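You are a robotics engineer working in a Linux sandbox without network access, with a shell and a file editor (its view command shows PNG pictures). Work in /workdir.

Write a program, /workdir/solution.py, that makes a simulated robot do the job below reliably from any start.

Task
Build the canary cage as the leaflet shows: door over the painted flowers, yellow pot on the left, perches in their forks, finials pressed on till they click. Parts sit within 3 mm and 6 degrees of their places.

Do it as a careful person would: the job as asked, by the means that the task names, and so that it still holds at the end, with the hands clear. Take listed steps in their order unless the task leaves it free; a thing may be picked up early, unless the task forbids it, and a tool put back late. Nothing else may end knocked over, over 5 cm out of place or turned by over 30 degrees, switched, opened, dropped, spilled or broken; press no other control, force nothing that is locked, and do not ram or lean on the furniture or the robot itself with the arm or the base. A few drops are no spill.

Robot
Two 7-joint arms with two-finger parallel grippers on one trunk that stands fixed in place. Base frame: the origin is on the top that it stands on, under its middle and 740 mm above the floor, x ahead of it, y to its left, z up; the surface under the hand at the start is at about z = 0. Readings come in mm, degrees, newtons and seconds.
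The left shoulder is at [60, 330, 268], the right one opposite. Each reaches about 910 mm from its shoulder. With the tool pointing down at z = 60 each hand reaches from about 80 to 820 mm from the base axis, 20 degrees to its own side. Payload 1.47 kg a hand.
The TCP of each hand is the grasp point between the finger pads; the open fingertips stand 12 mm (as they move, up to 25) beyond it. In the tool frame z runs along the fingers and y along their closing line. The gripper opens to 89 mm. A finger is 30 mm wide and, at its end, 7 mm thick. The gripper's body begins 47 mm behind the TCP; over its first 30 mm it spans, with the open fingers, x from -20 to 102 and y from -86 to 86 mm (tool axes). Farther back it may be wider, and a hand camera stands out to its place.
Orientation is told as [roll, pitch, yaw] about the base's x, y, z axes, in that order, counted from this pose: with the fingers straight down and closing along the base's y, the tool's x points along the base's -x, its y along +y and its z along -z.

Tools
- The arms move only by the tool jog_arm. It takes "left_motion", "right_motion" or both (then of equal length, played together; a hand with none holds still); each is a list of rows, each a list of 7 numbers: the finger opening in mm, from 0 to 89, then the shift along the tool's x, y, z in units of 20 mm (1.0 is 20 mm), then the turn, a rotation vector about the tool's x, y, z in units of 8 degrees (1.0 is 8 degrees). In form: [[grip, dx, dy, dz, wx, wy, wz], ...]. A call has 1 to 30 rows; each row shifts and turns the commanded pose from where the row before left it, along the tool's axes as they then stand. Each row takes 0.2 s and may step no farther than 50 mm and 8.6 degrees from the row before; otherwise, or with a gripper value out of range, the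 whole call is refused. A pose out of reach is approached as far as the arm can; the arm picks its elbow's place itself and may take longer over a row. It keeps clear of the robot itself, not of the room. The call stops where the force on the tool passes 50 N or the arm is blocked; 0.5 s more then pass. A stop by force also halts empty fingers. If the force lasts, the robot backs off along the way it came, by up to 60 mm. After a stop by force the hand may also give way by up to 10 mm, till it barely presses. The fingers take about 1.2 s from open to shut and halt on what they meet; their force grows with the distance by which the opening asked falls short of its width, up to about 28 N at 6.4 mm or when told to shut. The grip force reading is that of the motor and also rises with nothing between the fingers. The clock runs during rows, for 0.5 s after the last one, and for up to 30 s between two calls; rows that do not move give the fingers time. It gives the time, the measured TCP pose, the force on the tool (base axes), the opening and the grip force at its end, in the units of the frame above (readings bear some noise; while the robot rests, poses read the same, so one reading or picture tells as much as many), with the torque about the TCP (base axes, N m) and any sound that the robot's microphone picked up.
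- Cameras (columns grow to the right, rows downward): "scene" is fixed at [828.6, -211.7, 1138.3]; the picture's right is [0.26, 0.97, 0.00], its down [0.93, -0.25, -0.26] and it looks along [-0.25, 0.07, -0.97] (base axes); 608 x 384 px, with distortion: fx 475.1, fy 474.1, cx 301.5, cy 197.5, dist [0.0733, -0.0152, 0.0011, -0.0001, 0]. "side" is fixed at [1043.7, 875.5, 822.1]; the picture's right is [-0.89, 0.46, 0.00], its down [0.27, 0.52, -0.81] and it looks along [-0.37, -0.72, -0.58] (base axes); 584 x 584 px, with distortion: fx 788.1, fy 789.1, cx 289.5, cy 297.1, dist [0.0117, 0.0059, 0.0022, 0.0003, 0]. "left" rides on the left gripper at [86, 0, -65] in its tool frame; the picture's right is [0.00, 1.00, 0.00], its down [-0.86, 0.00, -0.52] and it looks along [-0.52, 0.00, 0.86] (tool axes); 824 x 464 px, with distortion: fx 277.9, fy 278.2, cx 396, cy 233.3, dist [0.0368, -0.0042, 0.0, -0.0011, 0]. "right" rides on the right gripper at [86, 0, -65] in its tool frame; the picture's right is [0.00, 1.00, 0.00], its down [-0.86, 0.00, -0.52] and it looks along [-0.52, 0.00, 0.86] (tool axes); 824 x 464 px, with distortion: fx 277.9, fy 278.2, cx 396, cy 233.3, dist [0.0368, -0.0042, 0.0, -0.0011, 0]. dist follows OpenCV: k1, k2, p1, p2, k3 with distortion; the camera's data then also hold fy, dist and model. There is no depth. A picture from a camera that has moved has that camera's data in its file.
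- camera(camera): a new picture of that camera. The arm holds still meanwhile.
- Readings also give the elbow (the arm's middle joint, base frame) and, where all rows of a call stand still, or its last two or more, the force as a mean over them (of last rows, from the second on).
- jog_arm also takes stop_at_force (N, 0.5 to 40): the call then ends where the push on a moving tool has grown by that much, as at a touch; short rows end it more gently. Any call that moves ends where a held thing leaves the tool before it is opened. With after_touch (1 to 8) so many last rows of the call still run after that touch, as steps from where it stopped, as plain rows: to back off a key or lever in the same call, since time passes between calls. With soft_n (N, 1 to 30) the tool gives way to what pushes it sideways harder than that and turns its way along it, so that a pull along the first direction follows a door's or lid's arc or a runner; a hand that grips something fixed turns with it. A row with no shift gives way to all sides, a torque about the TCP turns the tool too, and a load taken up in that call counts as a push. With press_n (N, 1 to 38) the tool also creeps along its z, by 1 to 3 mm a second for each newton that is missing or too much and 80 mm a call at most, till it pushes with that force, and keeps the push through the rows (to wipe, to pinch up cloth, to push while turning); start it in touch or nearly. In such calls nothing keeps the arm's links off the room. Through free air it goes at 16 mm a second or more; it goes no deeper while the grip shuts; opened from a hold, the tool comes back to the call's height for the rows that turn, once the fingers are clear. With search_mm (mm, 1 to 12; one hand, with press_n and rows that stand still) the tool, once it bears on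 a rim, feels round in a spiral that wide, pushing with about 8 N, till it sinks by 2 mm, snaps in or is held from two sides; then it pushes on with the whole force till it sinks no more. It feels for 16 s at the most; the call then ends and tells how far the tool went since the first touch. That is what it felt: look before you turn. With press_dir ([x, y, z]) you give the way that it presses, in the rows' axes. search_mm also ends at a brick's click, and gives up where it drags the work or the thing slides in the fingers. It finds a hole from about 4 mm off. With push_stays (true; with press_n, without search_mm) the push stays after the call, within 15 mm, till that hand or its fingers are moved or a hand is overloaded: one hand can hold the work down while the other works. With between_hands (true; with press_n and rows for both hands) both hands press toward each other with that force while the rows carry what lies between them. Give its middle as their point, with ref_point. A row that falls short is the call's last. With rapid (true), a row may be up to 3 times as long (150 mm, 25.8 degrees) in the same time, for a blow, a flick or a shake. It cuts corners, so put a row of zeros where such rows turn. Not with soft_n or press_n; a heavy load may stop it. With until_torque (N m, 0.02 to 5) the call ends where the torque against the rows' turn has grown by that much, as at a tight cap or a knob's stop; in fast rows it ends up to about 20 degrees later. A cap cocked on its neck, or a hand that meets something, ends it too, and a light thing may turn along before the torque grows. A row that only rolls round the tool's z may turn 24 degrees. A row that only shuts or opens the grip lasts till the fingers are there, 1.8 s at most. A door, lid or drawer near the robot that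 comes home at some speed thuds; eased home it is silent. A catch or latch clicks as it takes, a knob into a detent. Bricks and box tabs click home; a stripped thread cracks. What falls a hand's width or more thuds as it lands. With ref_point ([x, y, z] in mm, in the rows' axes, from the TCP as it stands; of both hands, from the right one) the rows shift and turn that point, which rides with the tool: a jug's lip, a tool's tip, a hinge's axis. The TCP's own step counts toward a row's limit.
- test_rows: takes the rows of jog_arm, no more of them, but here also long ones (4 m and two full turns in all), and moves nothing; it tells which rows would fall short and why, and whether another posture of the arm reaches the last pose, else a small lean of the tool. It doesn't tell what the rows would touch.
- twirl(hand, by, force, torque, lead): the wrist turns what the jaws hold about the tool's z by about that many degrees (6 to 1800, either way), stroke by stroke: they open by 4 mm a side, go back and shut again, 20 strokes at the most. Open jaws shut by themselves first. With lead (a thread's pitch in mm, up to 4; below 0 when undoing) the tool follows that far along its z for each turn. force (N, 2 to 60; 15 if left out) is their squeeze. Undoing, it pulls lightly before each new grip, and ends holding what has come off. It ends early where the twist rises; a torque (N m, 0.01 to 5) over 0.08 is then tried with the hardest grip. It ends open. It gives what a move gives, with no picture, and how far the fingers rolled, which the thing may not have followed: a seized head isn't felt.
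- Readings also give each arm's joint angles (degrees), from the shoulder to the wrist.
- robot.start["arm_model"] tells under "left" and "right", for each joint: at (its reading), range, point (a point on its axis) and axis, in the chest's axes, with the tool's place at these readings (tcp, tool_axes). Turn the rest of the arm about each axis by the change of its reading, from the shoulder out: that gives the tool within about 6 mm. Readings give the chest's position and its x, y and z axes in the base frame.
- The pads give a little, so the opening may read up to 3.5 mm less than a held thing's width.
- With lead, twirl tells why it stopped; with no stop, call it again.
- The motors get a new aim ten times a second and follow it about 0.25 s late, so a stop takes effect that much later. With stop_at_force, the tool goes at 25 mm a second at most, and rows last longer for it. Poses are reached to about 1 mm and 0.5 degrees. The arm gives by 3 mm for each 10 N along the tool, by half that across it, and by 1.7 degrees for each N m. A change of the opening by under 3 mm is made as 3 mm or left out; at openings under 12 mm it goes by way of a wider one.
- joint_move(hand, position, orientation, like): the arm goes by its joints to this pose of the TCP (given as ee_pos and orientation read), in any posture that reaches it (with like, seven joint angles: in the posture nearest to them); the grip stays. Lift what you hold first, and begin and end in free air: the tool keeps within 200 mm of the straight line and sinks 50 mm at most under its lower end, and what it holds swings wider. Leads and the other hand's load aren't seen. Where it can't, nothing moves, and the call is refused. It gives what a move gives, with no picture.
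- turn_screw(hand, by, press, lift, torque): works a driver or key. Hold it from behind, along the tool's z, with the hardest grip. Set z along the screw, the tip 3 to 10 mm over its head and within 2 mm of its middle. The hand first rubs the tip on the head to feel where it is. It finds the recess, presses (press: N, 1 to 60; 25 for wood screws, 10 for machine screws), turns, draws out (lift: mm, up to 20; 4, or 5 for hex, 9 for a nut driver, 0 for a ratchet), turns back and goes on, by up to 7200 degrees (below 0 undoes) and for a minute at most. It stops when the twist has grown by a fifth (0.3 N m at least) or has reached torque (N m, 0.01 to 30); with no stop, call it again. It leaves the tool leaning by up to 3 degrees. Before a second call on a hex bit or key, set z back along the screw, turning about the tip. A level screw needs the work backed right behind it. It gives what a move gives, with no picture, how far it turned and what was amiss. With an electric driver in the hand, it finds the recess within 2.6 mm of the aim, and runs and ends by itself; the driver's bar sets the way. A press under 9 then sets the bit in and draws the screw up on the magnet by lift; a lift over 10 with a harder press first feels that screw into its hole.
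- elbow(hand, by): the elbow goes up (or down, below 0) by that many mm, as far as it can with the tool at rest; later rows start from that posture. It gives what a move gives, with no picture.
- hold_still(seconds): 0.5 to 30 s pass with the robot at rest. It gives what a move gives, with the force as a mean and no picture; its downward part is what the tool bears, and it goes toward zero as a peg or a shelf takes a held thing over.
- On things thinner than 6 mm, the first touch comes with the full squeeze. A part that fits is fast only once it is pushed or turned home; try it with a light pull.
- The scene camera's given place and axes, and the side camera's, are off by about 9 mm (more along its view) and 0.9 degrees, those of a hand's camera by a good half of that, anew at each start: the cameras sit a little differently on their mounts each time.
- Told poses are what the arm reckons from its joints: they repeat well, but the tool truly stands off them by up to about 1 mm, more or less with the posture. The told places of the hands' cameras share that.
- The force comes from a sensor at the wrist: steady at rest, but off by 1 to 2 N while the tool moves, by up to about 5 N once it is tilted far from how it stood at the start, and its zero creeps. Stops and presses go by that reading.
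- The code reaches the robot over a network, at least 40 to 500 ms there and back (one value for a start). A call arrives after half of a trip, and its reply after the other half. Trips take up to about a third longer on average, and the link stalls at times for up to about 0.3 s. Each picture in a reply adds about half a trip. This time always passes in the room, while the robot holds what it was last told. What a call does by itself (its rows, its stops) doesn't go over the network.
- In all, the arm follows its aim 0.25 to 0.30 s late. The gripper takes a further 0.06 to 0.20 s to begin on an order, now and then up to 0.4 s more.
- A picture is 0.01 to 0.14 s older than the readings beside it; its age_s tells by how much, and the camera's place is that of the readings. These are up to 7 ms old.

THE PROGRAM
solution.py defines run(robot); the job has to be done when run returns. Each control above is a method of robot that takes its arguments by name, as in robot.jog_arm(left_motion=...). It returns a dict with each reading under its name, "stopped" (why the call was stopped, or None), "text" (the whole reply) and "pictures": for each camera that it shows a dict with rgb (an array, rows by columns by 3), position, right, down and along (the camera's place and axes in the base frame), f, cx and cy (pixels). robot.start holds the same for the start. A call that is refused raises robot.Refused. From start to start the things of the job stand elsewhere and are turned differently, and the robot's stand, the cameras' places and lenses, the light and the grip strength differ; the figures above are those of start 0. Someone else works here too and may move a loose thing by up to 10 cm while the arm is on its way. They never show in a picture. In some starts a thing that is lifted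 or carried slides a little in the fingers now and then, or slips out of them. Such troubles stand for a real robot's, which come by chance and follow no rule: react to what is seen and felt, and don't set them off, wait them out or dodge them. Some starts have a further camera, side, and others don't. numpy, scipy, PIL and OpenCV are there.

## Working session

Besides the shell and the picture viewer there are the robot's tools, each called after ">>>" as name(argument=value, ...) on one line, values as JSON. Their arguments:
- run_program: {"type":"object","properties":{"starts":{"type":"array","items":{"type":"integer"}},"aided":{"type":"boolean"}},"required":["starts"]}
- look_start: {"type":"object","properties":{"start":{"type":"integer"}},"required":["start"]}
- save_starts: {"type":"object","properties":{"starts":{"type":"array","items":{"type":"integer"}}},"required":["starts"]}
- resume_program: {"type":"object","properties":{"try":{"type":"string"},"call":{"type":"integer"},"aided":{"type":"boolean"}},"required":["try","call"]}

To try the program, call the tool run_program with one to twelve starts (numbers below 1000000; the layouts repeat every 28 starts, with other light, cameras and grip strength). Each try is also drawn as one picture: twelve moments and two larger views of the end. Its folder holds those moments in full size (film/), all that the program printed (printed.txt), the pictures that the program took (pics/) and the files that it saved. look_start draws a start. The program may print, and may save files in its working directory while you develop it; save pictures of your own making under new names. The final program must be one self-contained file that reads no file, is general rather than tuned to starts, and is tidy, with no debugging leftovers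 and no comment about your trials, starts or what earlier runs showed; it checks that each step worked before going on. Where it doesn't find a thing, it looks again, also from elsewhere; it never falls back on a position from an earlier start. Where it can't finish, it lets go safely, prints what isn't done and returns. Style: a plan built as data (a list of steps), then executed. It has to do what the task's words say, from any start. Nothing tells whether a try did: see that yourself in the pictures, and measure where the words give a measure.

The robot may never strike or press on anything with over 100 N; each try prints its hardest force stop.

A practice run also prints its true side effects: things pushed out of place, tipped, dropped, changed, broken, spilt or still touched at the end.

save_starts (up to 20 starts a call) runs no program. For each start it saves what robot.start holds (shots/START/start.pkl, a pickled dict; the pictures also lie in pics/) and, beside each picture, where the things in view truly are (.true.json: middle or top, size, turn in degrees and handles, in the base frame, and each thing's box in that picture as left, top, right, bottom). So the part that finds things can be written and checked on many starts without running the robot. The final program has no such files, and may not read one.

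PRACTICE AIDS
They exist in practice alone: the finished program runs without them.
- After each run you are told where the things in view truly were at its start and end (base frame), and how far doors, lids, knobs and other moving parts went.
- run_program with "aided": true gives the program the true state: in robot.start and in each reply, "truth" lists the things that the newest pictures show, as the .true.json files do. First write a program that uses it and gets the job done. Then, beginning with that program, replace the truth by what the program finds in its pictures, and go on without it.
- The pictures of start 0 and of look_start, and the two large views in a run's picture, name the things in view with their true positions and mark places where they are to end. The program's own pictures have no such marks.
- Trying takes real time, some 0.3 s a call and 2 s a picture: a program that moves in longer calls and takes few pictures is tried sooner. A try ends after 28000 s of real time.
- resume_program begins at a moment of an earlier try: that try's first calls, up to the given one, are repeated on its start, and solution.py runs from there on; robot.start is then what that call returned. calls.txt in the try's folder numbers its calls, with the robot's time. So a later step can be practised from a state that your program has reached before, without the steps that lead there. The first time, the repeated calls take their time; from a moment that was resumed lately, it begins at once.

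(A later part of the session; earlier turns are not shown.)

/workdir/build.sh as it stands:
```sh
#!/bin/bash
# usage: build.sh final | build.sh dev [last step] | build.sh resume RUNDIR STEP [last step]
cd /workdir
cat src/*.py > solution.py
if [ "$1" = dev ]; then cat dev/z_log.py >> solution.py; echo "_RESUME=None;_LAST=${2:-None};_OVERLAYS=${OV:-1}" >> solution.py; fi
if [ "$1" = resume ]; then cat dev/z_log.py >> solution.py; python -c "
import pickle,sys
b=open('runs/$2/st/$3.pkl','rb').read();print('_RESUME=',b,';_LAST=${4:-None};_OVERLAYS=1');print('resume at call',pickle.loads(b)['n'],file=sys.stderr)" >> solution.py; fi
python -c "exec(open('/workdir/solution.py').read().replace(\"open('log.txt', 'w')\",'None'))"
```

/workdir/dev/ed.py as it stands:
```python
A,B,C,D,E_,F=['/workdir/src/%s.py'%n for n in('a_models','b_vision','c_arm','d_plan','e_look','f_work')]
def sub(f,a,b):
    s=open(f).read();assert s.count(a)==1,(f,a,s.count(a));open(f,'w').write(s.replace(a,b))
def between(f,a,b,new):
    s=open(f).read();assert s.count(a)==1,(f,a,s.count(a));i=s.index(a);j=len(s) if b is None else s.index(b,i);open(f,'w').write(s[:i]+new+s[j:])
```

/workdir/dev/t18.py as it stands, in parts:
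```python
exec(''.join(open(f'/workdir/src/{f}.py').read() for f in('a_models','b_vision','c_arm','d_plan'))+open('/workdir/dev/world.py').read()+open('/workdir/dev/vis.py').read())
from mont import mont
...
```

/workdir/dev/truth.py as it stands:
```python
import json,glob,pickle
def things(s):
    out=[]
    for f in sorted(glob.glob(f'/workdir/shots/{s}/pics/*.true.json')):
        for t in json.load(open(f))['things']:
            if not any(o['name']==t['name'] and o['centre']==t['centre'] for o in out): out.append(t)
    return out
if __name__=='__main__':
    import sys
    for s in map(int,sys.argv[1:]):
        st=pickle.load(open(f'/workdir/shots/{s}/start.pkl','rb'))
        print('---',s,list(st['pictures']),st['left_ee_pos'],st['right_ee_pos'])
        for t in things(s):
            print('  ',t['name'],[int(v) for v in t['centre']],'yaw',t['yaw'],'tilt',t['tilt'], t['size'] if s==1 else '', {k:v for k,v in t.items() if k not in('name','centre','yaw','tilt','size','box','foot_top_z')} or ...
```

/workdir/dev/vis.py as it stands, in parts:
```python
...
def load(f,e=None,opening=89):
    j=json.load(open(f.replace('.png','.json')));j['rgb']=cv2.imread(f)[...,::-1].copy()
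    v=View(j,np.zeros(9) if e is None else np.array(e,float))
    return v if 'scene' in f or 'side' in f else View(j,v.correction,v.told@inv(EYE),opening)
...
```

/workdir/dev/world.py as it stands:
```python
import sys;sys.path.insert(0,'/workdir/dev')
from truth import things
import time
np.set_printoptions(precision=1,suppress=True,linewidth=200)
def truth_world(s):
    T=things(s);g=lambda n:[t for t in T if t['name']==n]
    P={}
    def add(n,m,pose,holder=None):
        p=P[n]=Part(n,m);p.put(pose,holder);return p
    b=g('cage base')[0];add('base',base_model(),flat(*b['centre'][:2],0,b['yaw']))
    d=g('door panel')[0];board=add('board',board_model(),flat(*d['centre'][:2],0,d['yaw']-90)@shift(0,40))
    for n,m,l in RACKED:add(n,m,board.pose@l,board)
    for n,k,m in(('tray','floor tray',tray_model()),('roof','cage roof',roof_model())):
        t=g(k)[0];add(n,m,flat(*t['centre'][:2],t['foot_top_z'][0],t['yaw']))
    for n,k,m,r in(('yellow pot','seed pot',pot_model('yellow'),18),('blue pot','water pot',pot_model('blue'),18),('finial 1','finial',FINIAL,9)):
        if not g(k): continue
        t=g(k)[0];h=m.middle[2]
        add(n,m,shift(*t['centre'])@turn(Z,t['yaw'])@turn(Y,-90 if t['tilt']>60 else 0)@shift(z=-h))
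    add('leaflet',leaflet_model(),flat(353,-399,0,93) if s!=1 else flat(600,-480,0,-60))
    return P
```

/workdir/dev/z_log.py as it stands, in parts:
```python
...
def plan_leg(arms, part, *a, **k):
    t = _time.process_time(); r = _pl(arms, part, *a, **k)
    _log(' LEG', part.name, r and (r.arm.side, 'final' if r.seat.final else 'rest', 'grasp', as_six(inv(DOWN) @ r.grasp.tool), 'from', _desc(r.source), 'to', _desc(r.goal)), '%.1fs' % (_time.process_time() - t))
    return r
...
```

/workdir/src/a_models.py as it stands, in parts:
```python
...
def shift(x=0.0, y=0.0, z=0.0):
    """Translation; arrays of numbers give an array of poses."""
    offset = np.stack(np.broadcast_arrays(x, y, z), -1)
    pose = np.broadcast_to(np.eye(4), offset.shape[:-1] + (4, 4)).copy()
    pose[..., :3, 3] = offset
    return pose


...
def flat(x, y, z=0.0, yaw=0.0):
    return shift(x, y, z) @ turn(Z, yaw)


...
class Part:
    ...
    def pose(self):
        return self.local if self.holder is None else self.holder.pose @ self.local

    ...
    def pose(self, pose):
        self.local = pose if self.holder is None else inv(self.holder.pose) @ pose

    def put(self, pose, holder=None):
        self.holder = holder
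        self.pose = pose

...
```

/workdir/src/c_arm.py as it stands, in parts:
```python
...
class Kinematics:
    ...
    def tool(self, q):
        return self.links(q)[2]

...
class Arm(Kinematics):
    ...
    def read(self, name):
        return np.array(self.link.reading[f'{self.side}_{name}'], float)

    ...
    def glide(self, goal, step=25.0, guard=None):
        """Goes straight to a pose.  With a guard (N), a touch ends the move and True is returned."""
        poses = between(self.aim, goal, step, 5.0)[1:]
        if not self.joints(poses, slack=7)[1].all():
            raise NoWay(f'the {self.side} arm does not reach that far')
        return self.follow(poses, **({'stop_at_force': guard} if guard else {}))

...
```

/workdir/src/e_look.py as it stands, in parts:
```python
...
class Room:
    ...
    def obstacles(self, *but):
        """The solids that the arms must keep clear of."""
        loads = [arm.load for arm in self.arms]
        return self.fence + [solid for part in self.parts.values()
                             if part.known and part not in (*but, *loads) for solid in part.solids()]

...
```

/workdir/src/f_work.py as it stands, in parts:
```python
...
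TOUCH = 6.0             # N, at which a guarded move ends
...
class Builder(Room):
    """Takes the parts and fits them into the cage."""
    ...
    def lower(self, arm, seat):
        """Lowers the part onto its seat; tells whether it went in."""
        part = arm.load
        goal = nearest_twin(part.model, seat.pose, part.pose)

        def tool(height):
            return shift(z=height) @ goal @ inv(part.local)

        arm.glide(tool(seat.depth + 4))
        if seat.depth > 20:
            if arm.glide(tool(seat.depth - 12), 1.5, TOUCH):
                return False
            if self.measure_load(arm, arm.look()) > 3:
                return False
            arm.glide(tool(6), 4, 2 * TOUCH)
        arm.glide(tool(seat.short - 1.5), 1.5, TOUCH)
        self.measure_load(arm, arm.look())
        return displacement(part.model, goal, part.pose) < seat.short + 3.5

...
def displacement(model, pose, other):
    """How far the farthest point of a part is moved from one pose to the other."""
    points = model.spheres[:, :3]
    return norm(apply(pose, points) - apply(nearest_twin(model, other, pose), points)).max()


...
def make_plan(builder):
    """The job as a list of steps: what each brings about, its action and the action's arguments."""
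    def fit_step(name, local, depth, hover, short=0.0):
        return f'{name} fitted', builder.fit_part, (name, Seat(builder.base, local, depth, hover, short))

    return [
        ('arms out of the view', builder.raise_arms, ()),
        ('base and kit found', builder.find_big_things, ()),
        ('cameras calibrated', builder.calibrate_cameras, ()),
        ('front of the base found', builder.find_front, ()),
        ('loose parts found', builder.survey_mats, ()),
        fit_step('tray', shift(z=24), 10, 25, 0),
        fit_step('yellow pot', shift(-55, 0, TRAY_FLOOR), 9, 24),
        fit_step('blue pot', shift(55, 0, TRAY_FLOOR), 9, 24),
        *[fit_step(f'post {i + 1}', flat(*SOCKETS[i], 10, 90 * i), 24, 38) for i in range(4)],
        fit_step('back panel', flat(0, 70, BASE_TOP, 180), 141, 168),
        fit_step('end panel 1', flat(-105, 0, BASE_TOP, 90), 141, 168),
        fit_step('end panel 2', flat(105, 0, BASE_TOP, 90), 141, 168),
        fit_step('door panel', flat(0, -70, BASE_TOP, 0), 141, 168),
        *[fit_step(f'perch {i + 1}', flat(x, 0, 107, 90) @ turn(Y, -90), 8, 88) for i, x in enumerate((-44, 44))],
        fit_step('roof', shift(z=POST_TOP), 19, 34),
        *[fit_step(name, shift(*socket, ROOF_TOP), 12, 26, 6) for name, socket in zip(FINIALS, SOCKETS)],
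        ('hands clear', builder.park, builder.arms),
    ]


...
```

>>> run_program(starts=[24,4,2], aided=true)

```text
start 24: the program ran to its end; ended at 174 s after 84 calls; force stops 0; side effects: none; picture: runs/017_start24/film.png
truly, at the start (base frame, mm): cage base middle [569.0, -174.0, 17.0], turned -152.0 degrees; floor tray middle [678.0, -417.0, 23.0], turned 90.0 degrees; cage roof middle [498.0, -465.0, 65.0], turned 90.0 degrees; corner post middle [430.0, 253.0, 106.0], turned 90.0 degrees; corner post middle [485.0, 253.0, 106.0], turned 90.0 degrees; corner post middle [540.0, 253.0, 106.0], turned 90.0 degrees; corner post middle [595.0, 253.0, 106.0], turned 90.0 degrees; door panel middle [570.0, 95.0, 84.0], turned 90.0 degrees; back panel middle [527.0, 95.0, 84.0], turned -90.0 degrees; end panel middle [470.0, 130.0, 84.0], turned 90.0 degrees; end panel middle [422.0, 130.0, 84.0], turned 90.0 degrees; perch middle [625.0, 65.0, 28.0], turned 90.0 degrees; perch middle [668.0, 65.0, 28.0], turned 90.0 degrees; seed pot middle [630.0, 180.0, 29.0], turned 90.0 degrees; water pot middle [696.0, 199.0, 29.0], turned -74.0 degrees; finial middle [705.0, -540.0, 29.0], turned 90.0 degrees
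truly, at the end (base frame, mm): cage base middle [569.0, -174.0, 17.0], turned -152.0 degrees; floor tray middle [678.0, -417.0, 23.0], turned 90.0 degrees; cage roof middle [498.0, -465.0, 65.0], turned 90.0 degrees; corner post middle [430.0, 253.0, 106.0], turned 90.0 degrees; corner post middle [485.0, 253.0, 106.0], turned 90.0 degrees; corner post middle [540.0, 253.0, 106.0], turned 90.0 degrees; corner post middle [595.0, 253.0, 106.0], turned 90.0 degrees; door panel middle [570.0, 95.0, 84.0], turned 90.0 degrees; back panel middle [527.0, 95.0, 84.0], turned -90.0 degrees; end panel middle [470.0, 130.0, 84.0], turned 90.0 degrees; end panel middle [422.0, 130.0, 84.0], turned 90.0 degrees; perch middle [625.0, 65.0, 28.0], turned 90.0 degrees; perch middle [668.0, 65.0, 28.0], turned 90.0 degrees; seed pot middle [630.0, 180.0, 29.0], turned 90.0 degrees; water pot middle [696.0, 199.0, 29.0], turned -74.0 degrees; finial middle [705.0, -540.0, 29.0], turned 90.0 degrees
Stopped at tray fitted : no grasp brings the tray to its place

start 4: the program ran to its end; ended at 181 s after 82 calls; force stops 0; side effects: none; picture: runs/017_start4/film.png
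truly, at the start (base frame, mm): cage base middle [590.0, -170.0, 17.0], turned 90.0 degrees; floor tray middle [676.0, -432.0, 23.0], turned 86.0 degrees; cage roof middle [493.0, -468.0, 65.0], turned 86.0 degrees; corner post middle [430.0, 253.0, 106.0], turned 90.0 degrees; corner post middle [485.0, 253.0, 106.0], turned 90.0 degrees; corner post middle [540.0, 253.0, 106.0], turned 90.0 degrees; corner post middle [595.0, 253.0, 106.0], turned 90.0 degrees; door panel middle [570.0, 95.0, 84.0], turned 90.0 degrees; back panel middle [527.0, 95.0, 84.0], turned -90.0 degrees; end panel middle [470.0, 130.0, 84.0], turned 90.0 degrees; end panel middle [422.0, 130.0, 84.0], turned 90.0 degrees; perch middle [625.0, 65.0, 28.0], turned 90.0 degrees; perch middle [668.0, 65.0, 28.0], turned 90.0 degrees; seed pot middle [630.0, 180.0, 29.0], turned 90.0 degrees; water pot middle [667.0, 254.0, 29.0], turned -9.0 degrees; finial middle [748.0, -552.0, 15.0], turned 22.0 degrees
truly, at the end (base frame, mm): cage base middle [590.0, -170.0, 17.0], turned 90.0 degrees; floor tray middle [676.0, -432.0, 23.0], turned 86.0 degrees; cage roof middle [493.0, -468.0, 65.0], turned 86.0 degrees; corner post middle [430.0, 253.0, 106.0], turned 90.0 degrees; corner post middle [485.0, 253.0, 106.0], turned 90.0 degrees; corner post middle [540.0, 253.0, 106.0], turned 90.0 degrees; corner post middle [595.0, 253.0, 106.0], turned 90.0 degrees; door panel middle [570.0, 95.0, 84.0], turned 90.0 degrees; back panel middle [527.0, 95.0, 84.0], turned -90.0 degrees; end panel middle [470.0, 130.0, 84.0], turned 90.0 degrees; end panel middle [422.0, 130.0, 84.0], turned 90.0 degrees; perch middle [625.0, 65.0, 28.0], turned 90.0 degrees; perch middle [668.0, 65.0, 28.0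], turned 90.0 degrees; seed pot middle [630.0, 180.0, 29.0], turned 90.0 degrees; water pot middle [667.0, 254.0, 29.0], turned -9.0 degrees; finial middle [748.0, -552.0, 15.0], turned 22.0 degrees
Stopped at tray fitted : no grasp brings the tray to its place

start 2: the program ran to its end; ended at 174 s after 81 calls; force stops 0; side effects: none; picture: runs/017_start2/film.png
truly, at the start (base frame, mm): cage base middle [528.0, -171.0, 17.0], turned -174.0 degrees; floor tray middle [653.0, -418.0, 23.0], turned 92.0 degrees; cage roof middle [474.0, -470.0, 65.0], turned 92.0 degrees; corner post middle [426.0, 250.0, 106.0], turned 95.0 degrees; corner post middle [481.0, 255.0, 106.0], turned 95.0 degrees; corner post middle [535.0, 259.0, 106.0], turned 95.0 degrees; corner post middle [590.0, 264.0, 106.0], turned 95.0 degrees; door panel middle [579.0, 105.0, 84.0], turned 95.0 degrees; back panel middle [536.0, 101.0, 84.0], turned -85.0 degrees; end panel middle [476.0, 131.0, 84.0], turned 95.0 degrees; end panel middle [428.0, 127.0, 84.0], turned 95.0 degrees; perch middle [636.0, 79.0, 28.0], turned 95.0 degrees; perch middle [679.0, 83.0, 28.0], turned 95.0 degrees; seed pot middle [631.0, 194.0, 29.0], turned 95.0 degrees; water pot middle [666.0, 279.0, 29.0], turned -13.0 degrees; finial middle [683.0, -540.0, 29.0], turned 92.0 degrees
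truly, at the end (base frame, mm): cage base middle [528.0, -171.0, 17.0], turned -174.0 degrees; floor tray middle [653.0, -418.0, 23.0], turned 92.0 degrees; cage roof middle [474.0, -470.0, 65.0], turned 92.0 degrees; corner post middle [426.0, 250.0, 106.0], turned 95.0 degrees; corner post middle [481.0, 255.0, 106.0], turned 95.0 degrees; corner post middle [535.0, 259.0, 106.0], turned 95.0 degrees; corner post middle [590.0, 264.0, 106.0], turned 95.0 degrees; door panel middle [579.0, 105.0, 84.0], turned 95.0 degrees; back panel middle [536.0, 101.0, 84.0], turned -85.0 degrees; end panel middle [476.0, 131.0, 84.0], turned 95.0 degrees; end panel middle [428.0, 127.0, 84.0], turned 95.0 degrees; perch middle [636.0, 79.0, 28.0], turned 95.0 degrees; perch middle [679.0, 83.0, 28.0], turned 95.0 degrees; seed pot middle [631.0, 194.0, 29.0], turned 95.0 degrees; water pot middle [666.0, 279.0, 29.0], turned -13.0 degrees; finial middle [683.0, -540.0, 29.0], turned 92.0 degrees
Stopped at tray fitted : no grasp brings the tray to its place
```

```bash
cd /workdir && python - <<'E'
exec(open('/workdir/dev/ed.py').read())
sub(F,"10, 25, 0)","10, 25, 6.5)")
sub(F,"arm.glide(tool(seat.short - 1.5), 1.5, TOUCH)","arm.glide(tool(seat.short - 2), 1.5, TOUCH)")
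sub(F,"return displacement(part.model, goal, part.pose) < seat.short + 3.5","return not seat.final or displacement(part.model, goal, part.pose) < min(seat.short + 3.5, seat.depth - 2.5)")
E
cat > dev/t30.py <<'E'
# offline planner test over all layouts
exec(''.join(open(f).read() for f in sorted(__import__('glob').glob('/workdir/src/*.py')))+open('/workdir/dev/world.py').read())
import pickle,sys
class R:
    def __init__(s,st):s.start=st
for s in map(int,sys.argv[1:]):
    b=Builder(R(pickle.load(open(f'shots/{s}/start.pkl','rb'))));W=truth_world(s)
    for n,p in W.items(): b.parts[n].put(p.pose,b.parts[p.holder.name] if p.holder else None)
    c=(W['roof'].middle+W['tray'].middle)/2
    b.mat.put(flat(578,-462) if s!=1 else flat(735,-165,0,45))
    out=''
    for text,act,args in make_plan(b):
        if act!=b.fit_part: continue
        n,seat=args;p=b.parts[n]
        if not p.known: p.put(W['finial 1'].local if 'finial 1' in W else b.mat.pose@shift(120,-80,14))
        o=''
        for k in range(4):
            leg=plan_leg(b.arms,p,seat,b.board,b.obstacles(p))
            if leg is None:o+='X';break
            o+=leg.arm.side[0];p.put(leg.goal)
            if leg.seat.final:break
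        p.put(seat.pose,b.base);out+=' '+n[:2]+n[-1]+':'+o
    print(s,out,flush=True)
E
python dev/t30.py 24 4 2; ./build.sh dev
```

```text
24  try:r yet:l blt:l po1:l po2:l po3:r po4:r bal:r en1:r en2:r dol:r pe1:l pe2:l rof:r fi1:r fi2:r fi3:r fi4:r
4  try:r yet:l blt:l po1:r po2:l po3:l po4:r bal:r en1:r en2:r dol:r pe1:r pe2:r rof:r fi1:X fi2:X fi3:X fi4:X
2  try:r yet:l blt:l po1:l po2:l po3:l po4:r bal:r en1:r en2:r dol:r pe1:l pe2:l rof:r fi1:r fi2:r fi3:r fi4:r
```

>>> run_program(starts=[24,4,2], aided=true)

```text
start 24: the program ran to its end; ended at 725 s after 473 calls; force stops 0; side effects: none; picture: runs/018_start24/film.png
truly, at the start (base frame, mm): cage base middle [569.0, -174.0, 17.0], turned -152.0 degrees; floor tray middle [678.0, -417.0, 23.0], turned 90.0 degrees; cage roof middle [498.0, -465.0, 65.0], turned 90.0 degrees; corner post middle [430.0, 253.0, 106.0], turned 90.0 degrees; corner post middle [485.0, 253.0, 106.0], turned 90.0 degrees; corner post middle [540.0, 253.0, 106.0], turned 90.0 degrees; corner post middle [595.0, 253.0, 106.0], turned 90.0 degrees; door panel middle [570.0, 95.0, 84.0], turned 90.0 degrees; back panel middle [527.0, 95.0, 84.0], turned -90.0 degrees; end panel middle [470.0, 130.0, 84.0], turned 90.0 degrees; end panel middle [422.0, 130.0, 84.0], turned 90.0 degrees; perch middle [625.0, 65.0, 28.0], turned 90.0 degrees; perch middle [668.0, 65.0, 28.0], turned 90.0 degrees; seed pot middle [630.0, 180.0, 29.0], turned 90.0 degrees; water pot middle [696.0, 199.0, 29.0], turned -74.0 degrees; finial middle [705.0, -540.0, 29.0], turned 90.0 degrees
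truly, at the end (base frame, mm): cage base middle [569.0, -174.0, 17.0], turned -152.0 degrees; floor tray middle [568.0, -174.0, 33.0], turned -152.0 degrees; cage roof middle [498.0, -465.0, 65.0], turned 90.0 degrees; corner post middle [430.0, 253.0, 106.0], turned 90.0 degrees; corner post middle [485.0, 253.0, 106.0], turned 90.0 degrees; corner post middle [444.0, -162.0, 102.0], turned -62.0 degrees; corner post middle [629.0, -63.0, 102.0], turned -152.0 degrees; door panel middle [570.0, 95.0, 84.0], turned 90.0 degrees; back panel middle [527.0, 95.0, 84.0], turned -90.0 degrees; end panel middle [470.0, 130.0, 84.0], turned 90.0 degrees; end panel middle [422.0, 130.0, 84.0], turned 90.0 degrees; perch middle [625.0, 65.0, 28.0], turned 90.0 degrees; perch middle [668.0, 65.0, 28.0], turned 90.0 degrees; seed pot middle [618.0, -149.0, 43.0], turned -112.0 degrees; water pot middle [520.0, -200.0, 43.0], turned -11.0 degrees; finial middle [705.0, -540.0, 29.0], turned 90.0 degrees
Stopped at post 3 fitted : the post 3 is not where it was

start 4: the program ran to its end; ended at 429 s after 254 calls; force stops 0; side effects: cage post3 is still touched; picture: runs/018_start4/film.png
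truly, at the start (base frame, mm): cage base middle [590.0, -170.0, 17.0], turned 90.0 degrees; floor tray middle [676.0, -432.0, 23.0], turned 86.0 degrees; cage roof middle [493.0, -468.0, 65.0], turned 86.0 degrees; corner post middle [430.0, 253.0, 106.0], turned 90.0 degrees; corner post middle [485.0, 253.0, 106.0], turned 90.0 degrees; corner post middle [540.0, 253.0, 106.0], turned 90.0 degrees; corner post middle [595.0, 253.0, 106.0], turned 90.0 degrees; door panel middle [570.0, 95.0, 84.0], turned 90.0 degrees; back panel middle [527.0, 95.0, 84.0], turned -90.0 degrees; end panel middle [470.0, 130.0, 84.0], turned 90.0 degrees; end panel middle [422.0, 130.0, 84.0], turned 90.0 degrees; perch middle [625.0, 65.0, 28.0], turned 90.0 degrees; perch middle [668.0, 65.0, 28.0], turned 90.0 degrees; seed pot middle [630.0, 180.0, 29.0], turned 90.0 degrees; water pot middle [667.0, 254.0, 29.0], turned -9.0 degrees; finial middle [748.0, -552.0, 15.0], turned 22.0 degrees
truly, at the end (base frame, mm): cage base middle [590.0, -170.0, 17.0], turned 90.0 degrees; floor tray middle [590.0, -169.0, 33.0], turned -90.0 degrees; cage roof middle [493.0, -468.0, 65.0], turned 86.0 degrees; corner post middle [430.0, 253.0, 106.0], turned 90.0 degrees; corner post middle [485.0, 253.0, 106.0], turned 90.0 degrees; corner post middle [540.0, 253.0, 106.0], turned 90.0 degrees; corner post middle [659.0, -277.0, 142.0], turned 90.0 degrees; door panel middle [570.0, 95.0, 84.0], turned 90.0 degrees; back panel middle [527.0, 95.0, 84.0], turned -90.0 degrees; end panel middle [470.0, 130.0, 84.0], turned 90.0 degrees; end panel middle [422.0, 130.0, 84.0], turned 90.0 degrees; perch middle [625.0, 65.0, 28.0], turned 90.0 degrees; perch middle [668.0, 65.0, 28.0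], turned 90.0 degrees; seed pot middle [590.0, -225.0, 43.0], turned -112.0 degrees; water pot middle [590.0, -114.0, 43.0], turned -51.0 degrees; finial middle [748.0, -552.0, 15.0], turned 22.0 degrees
Stopped at post 1 fitted : still holding

start 2: the program ran to its end; ended at 577 s after 342 calls; force stops 0; side effects: none; picture: runs/018_start2/film.png
truly, at the start (base frame, mm): cage base middle [528.0, -171.0, 17.0], turned -174.0 degrees; floor tray middle [653.0, -418.0, 23.0], turned 92.0 degrees; cage roof middle [474.0, -470.0, 65.0], turned 92.0 degrees; corner post middle [426.0, 250.0, 106.0], turned 95.0 degrees; corner post middle [481.0, 255.0, 106.0], turned 95.0 degrees; corner post middle [535.0, 259.0, 106.0], turned 95.0 degrees; corner post middle [590.0, 264.0, 106.0], turned 95.0 degrees; door panel middle [579.0, 105.0, 84.0], turned 95.0 degrees; back panel middle [536.0, 101.0, 84.0], turned -85.0 degrees; end panel middle [476.0, 131.0, 84.0], turned 95.0 degrees; end panel middle [428.0, 127.0, 84.0], turned 95.0 degrees; perch middle [636.0, 79.0, 28.0], turned 95.0 degrees; perch middle [679.0, 83.0, 28.0], turned 95.0 degrees; seed pot middle [631.0, 194.0, 29.0], turned 95.0 degrees; water pot middle [666.0, 279.0, 29.0], turned -13.0 degrees; finial middle [683.0, -540.0, 29.0], turned 92.0 degrees
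truly, at the end (base frame, mm): cage base middle [528.0, -171.0, 17.0], turned -174.0 degrees; floor tray middle [528.0, -171.0, 33.0], turned -174.0 degrees; cage roof middle [474.0, -470.0, 65.0], turned 92.0 degrees; corner post middle [426.0, 250.0, 106.0], turned 95.0 degrees; corner post middle [481.0, 255.0, 106.0], turned 95.0 degrees; corner post middle [535.0, 259.0, 106.0], turned 95.0 degrees; corner post middle [590.0, 264.0, 106.0], turned 95.0 degrees; door panel middle [579.0, 105.0, 84.0], turned 95.0 degrees; back panel middle [536.0, 101.0, 84.0], turned -85.0 degrees; end panel middle [476.0, 131.0, 84.0], turned 95.0 degrees; end panel middle [428.0, 127.0, 84.0], turned 95.0 degrees; perch middle [636.0, 79.0, 28.0], turned 95.0 degrees; perch middle [679.0, 83.0, 28.0], turned 95.0 degrees; seed pot middle [583.0, -166.0, 43.0], turned -49.0 degrees; water pot middle [474.0, -177.0, 43.0], turned 31.0 degrees; finial middle [683.0, -540.0, 29.0], turned 92.0 degrees
Stopped at post 1 fitted : the post 1 is not to be found
```

```bash
cd /workdir && wc -l src/*.py dev/z_log.py && cat build.sh && ls runs | tail -8
```

```text
  536 src/a_models.py
  362 src/b_vision.py
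  238 src/c_arm.py
  160 src/d_plan.py
  190 src/e_look.py
  232 src/f_work.py
   97 dev/z_log.py
 1815 total
#!/bin/bash
# usage: build.sh final | build.sh dev [last step] | build.sh resume RUNDIR STEP [last step]
cd /workdir
cat src/*.py > solution.py
if [ "$1" = dev ]; then cat dev/z_log.py >> solution.py; echo "_RESUME=None;_LAST=${2:-None};_OVERLAYS=${OV:-1}" >> solution.py; fi
if [ "$1" = resume ]; then cat dev/z_log.py >> solution.py; python -c "
import pickle,sys
b=open('runs/$2/st/$3.pkl','rb').read();print('_RESUME=',b,';_LAST=${4:-None};_OVERLAYS=1');print('resume at call',pickle.loads(b)['n'],file=sys.stderr)" >> solution.py; fi
python -c "exec(open('/workdir/solution.py').read().replace(\"open('log.txt', 'w')\",'None'))"
015_start24
016_start24
017_start2
017_start24
017_start4
018_start2
018_start24
018_start4
```

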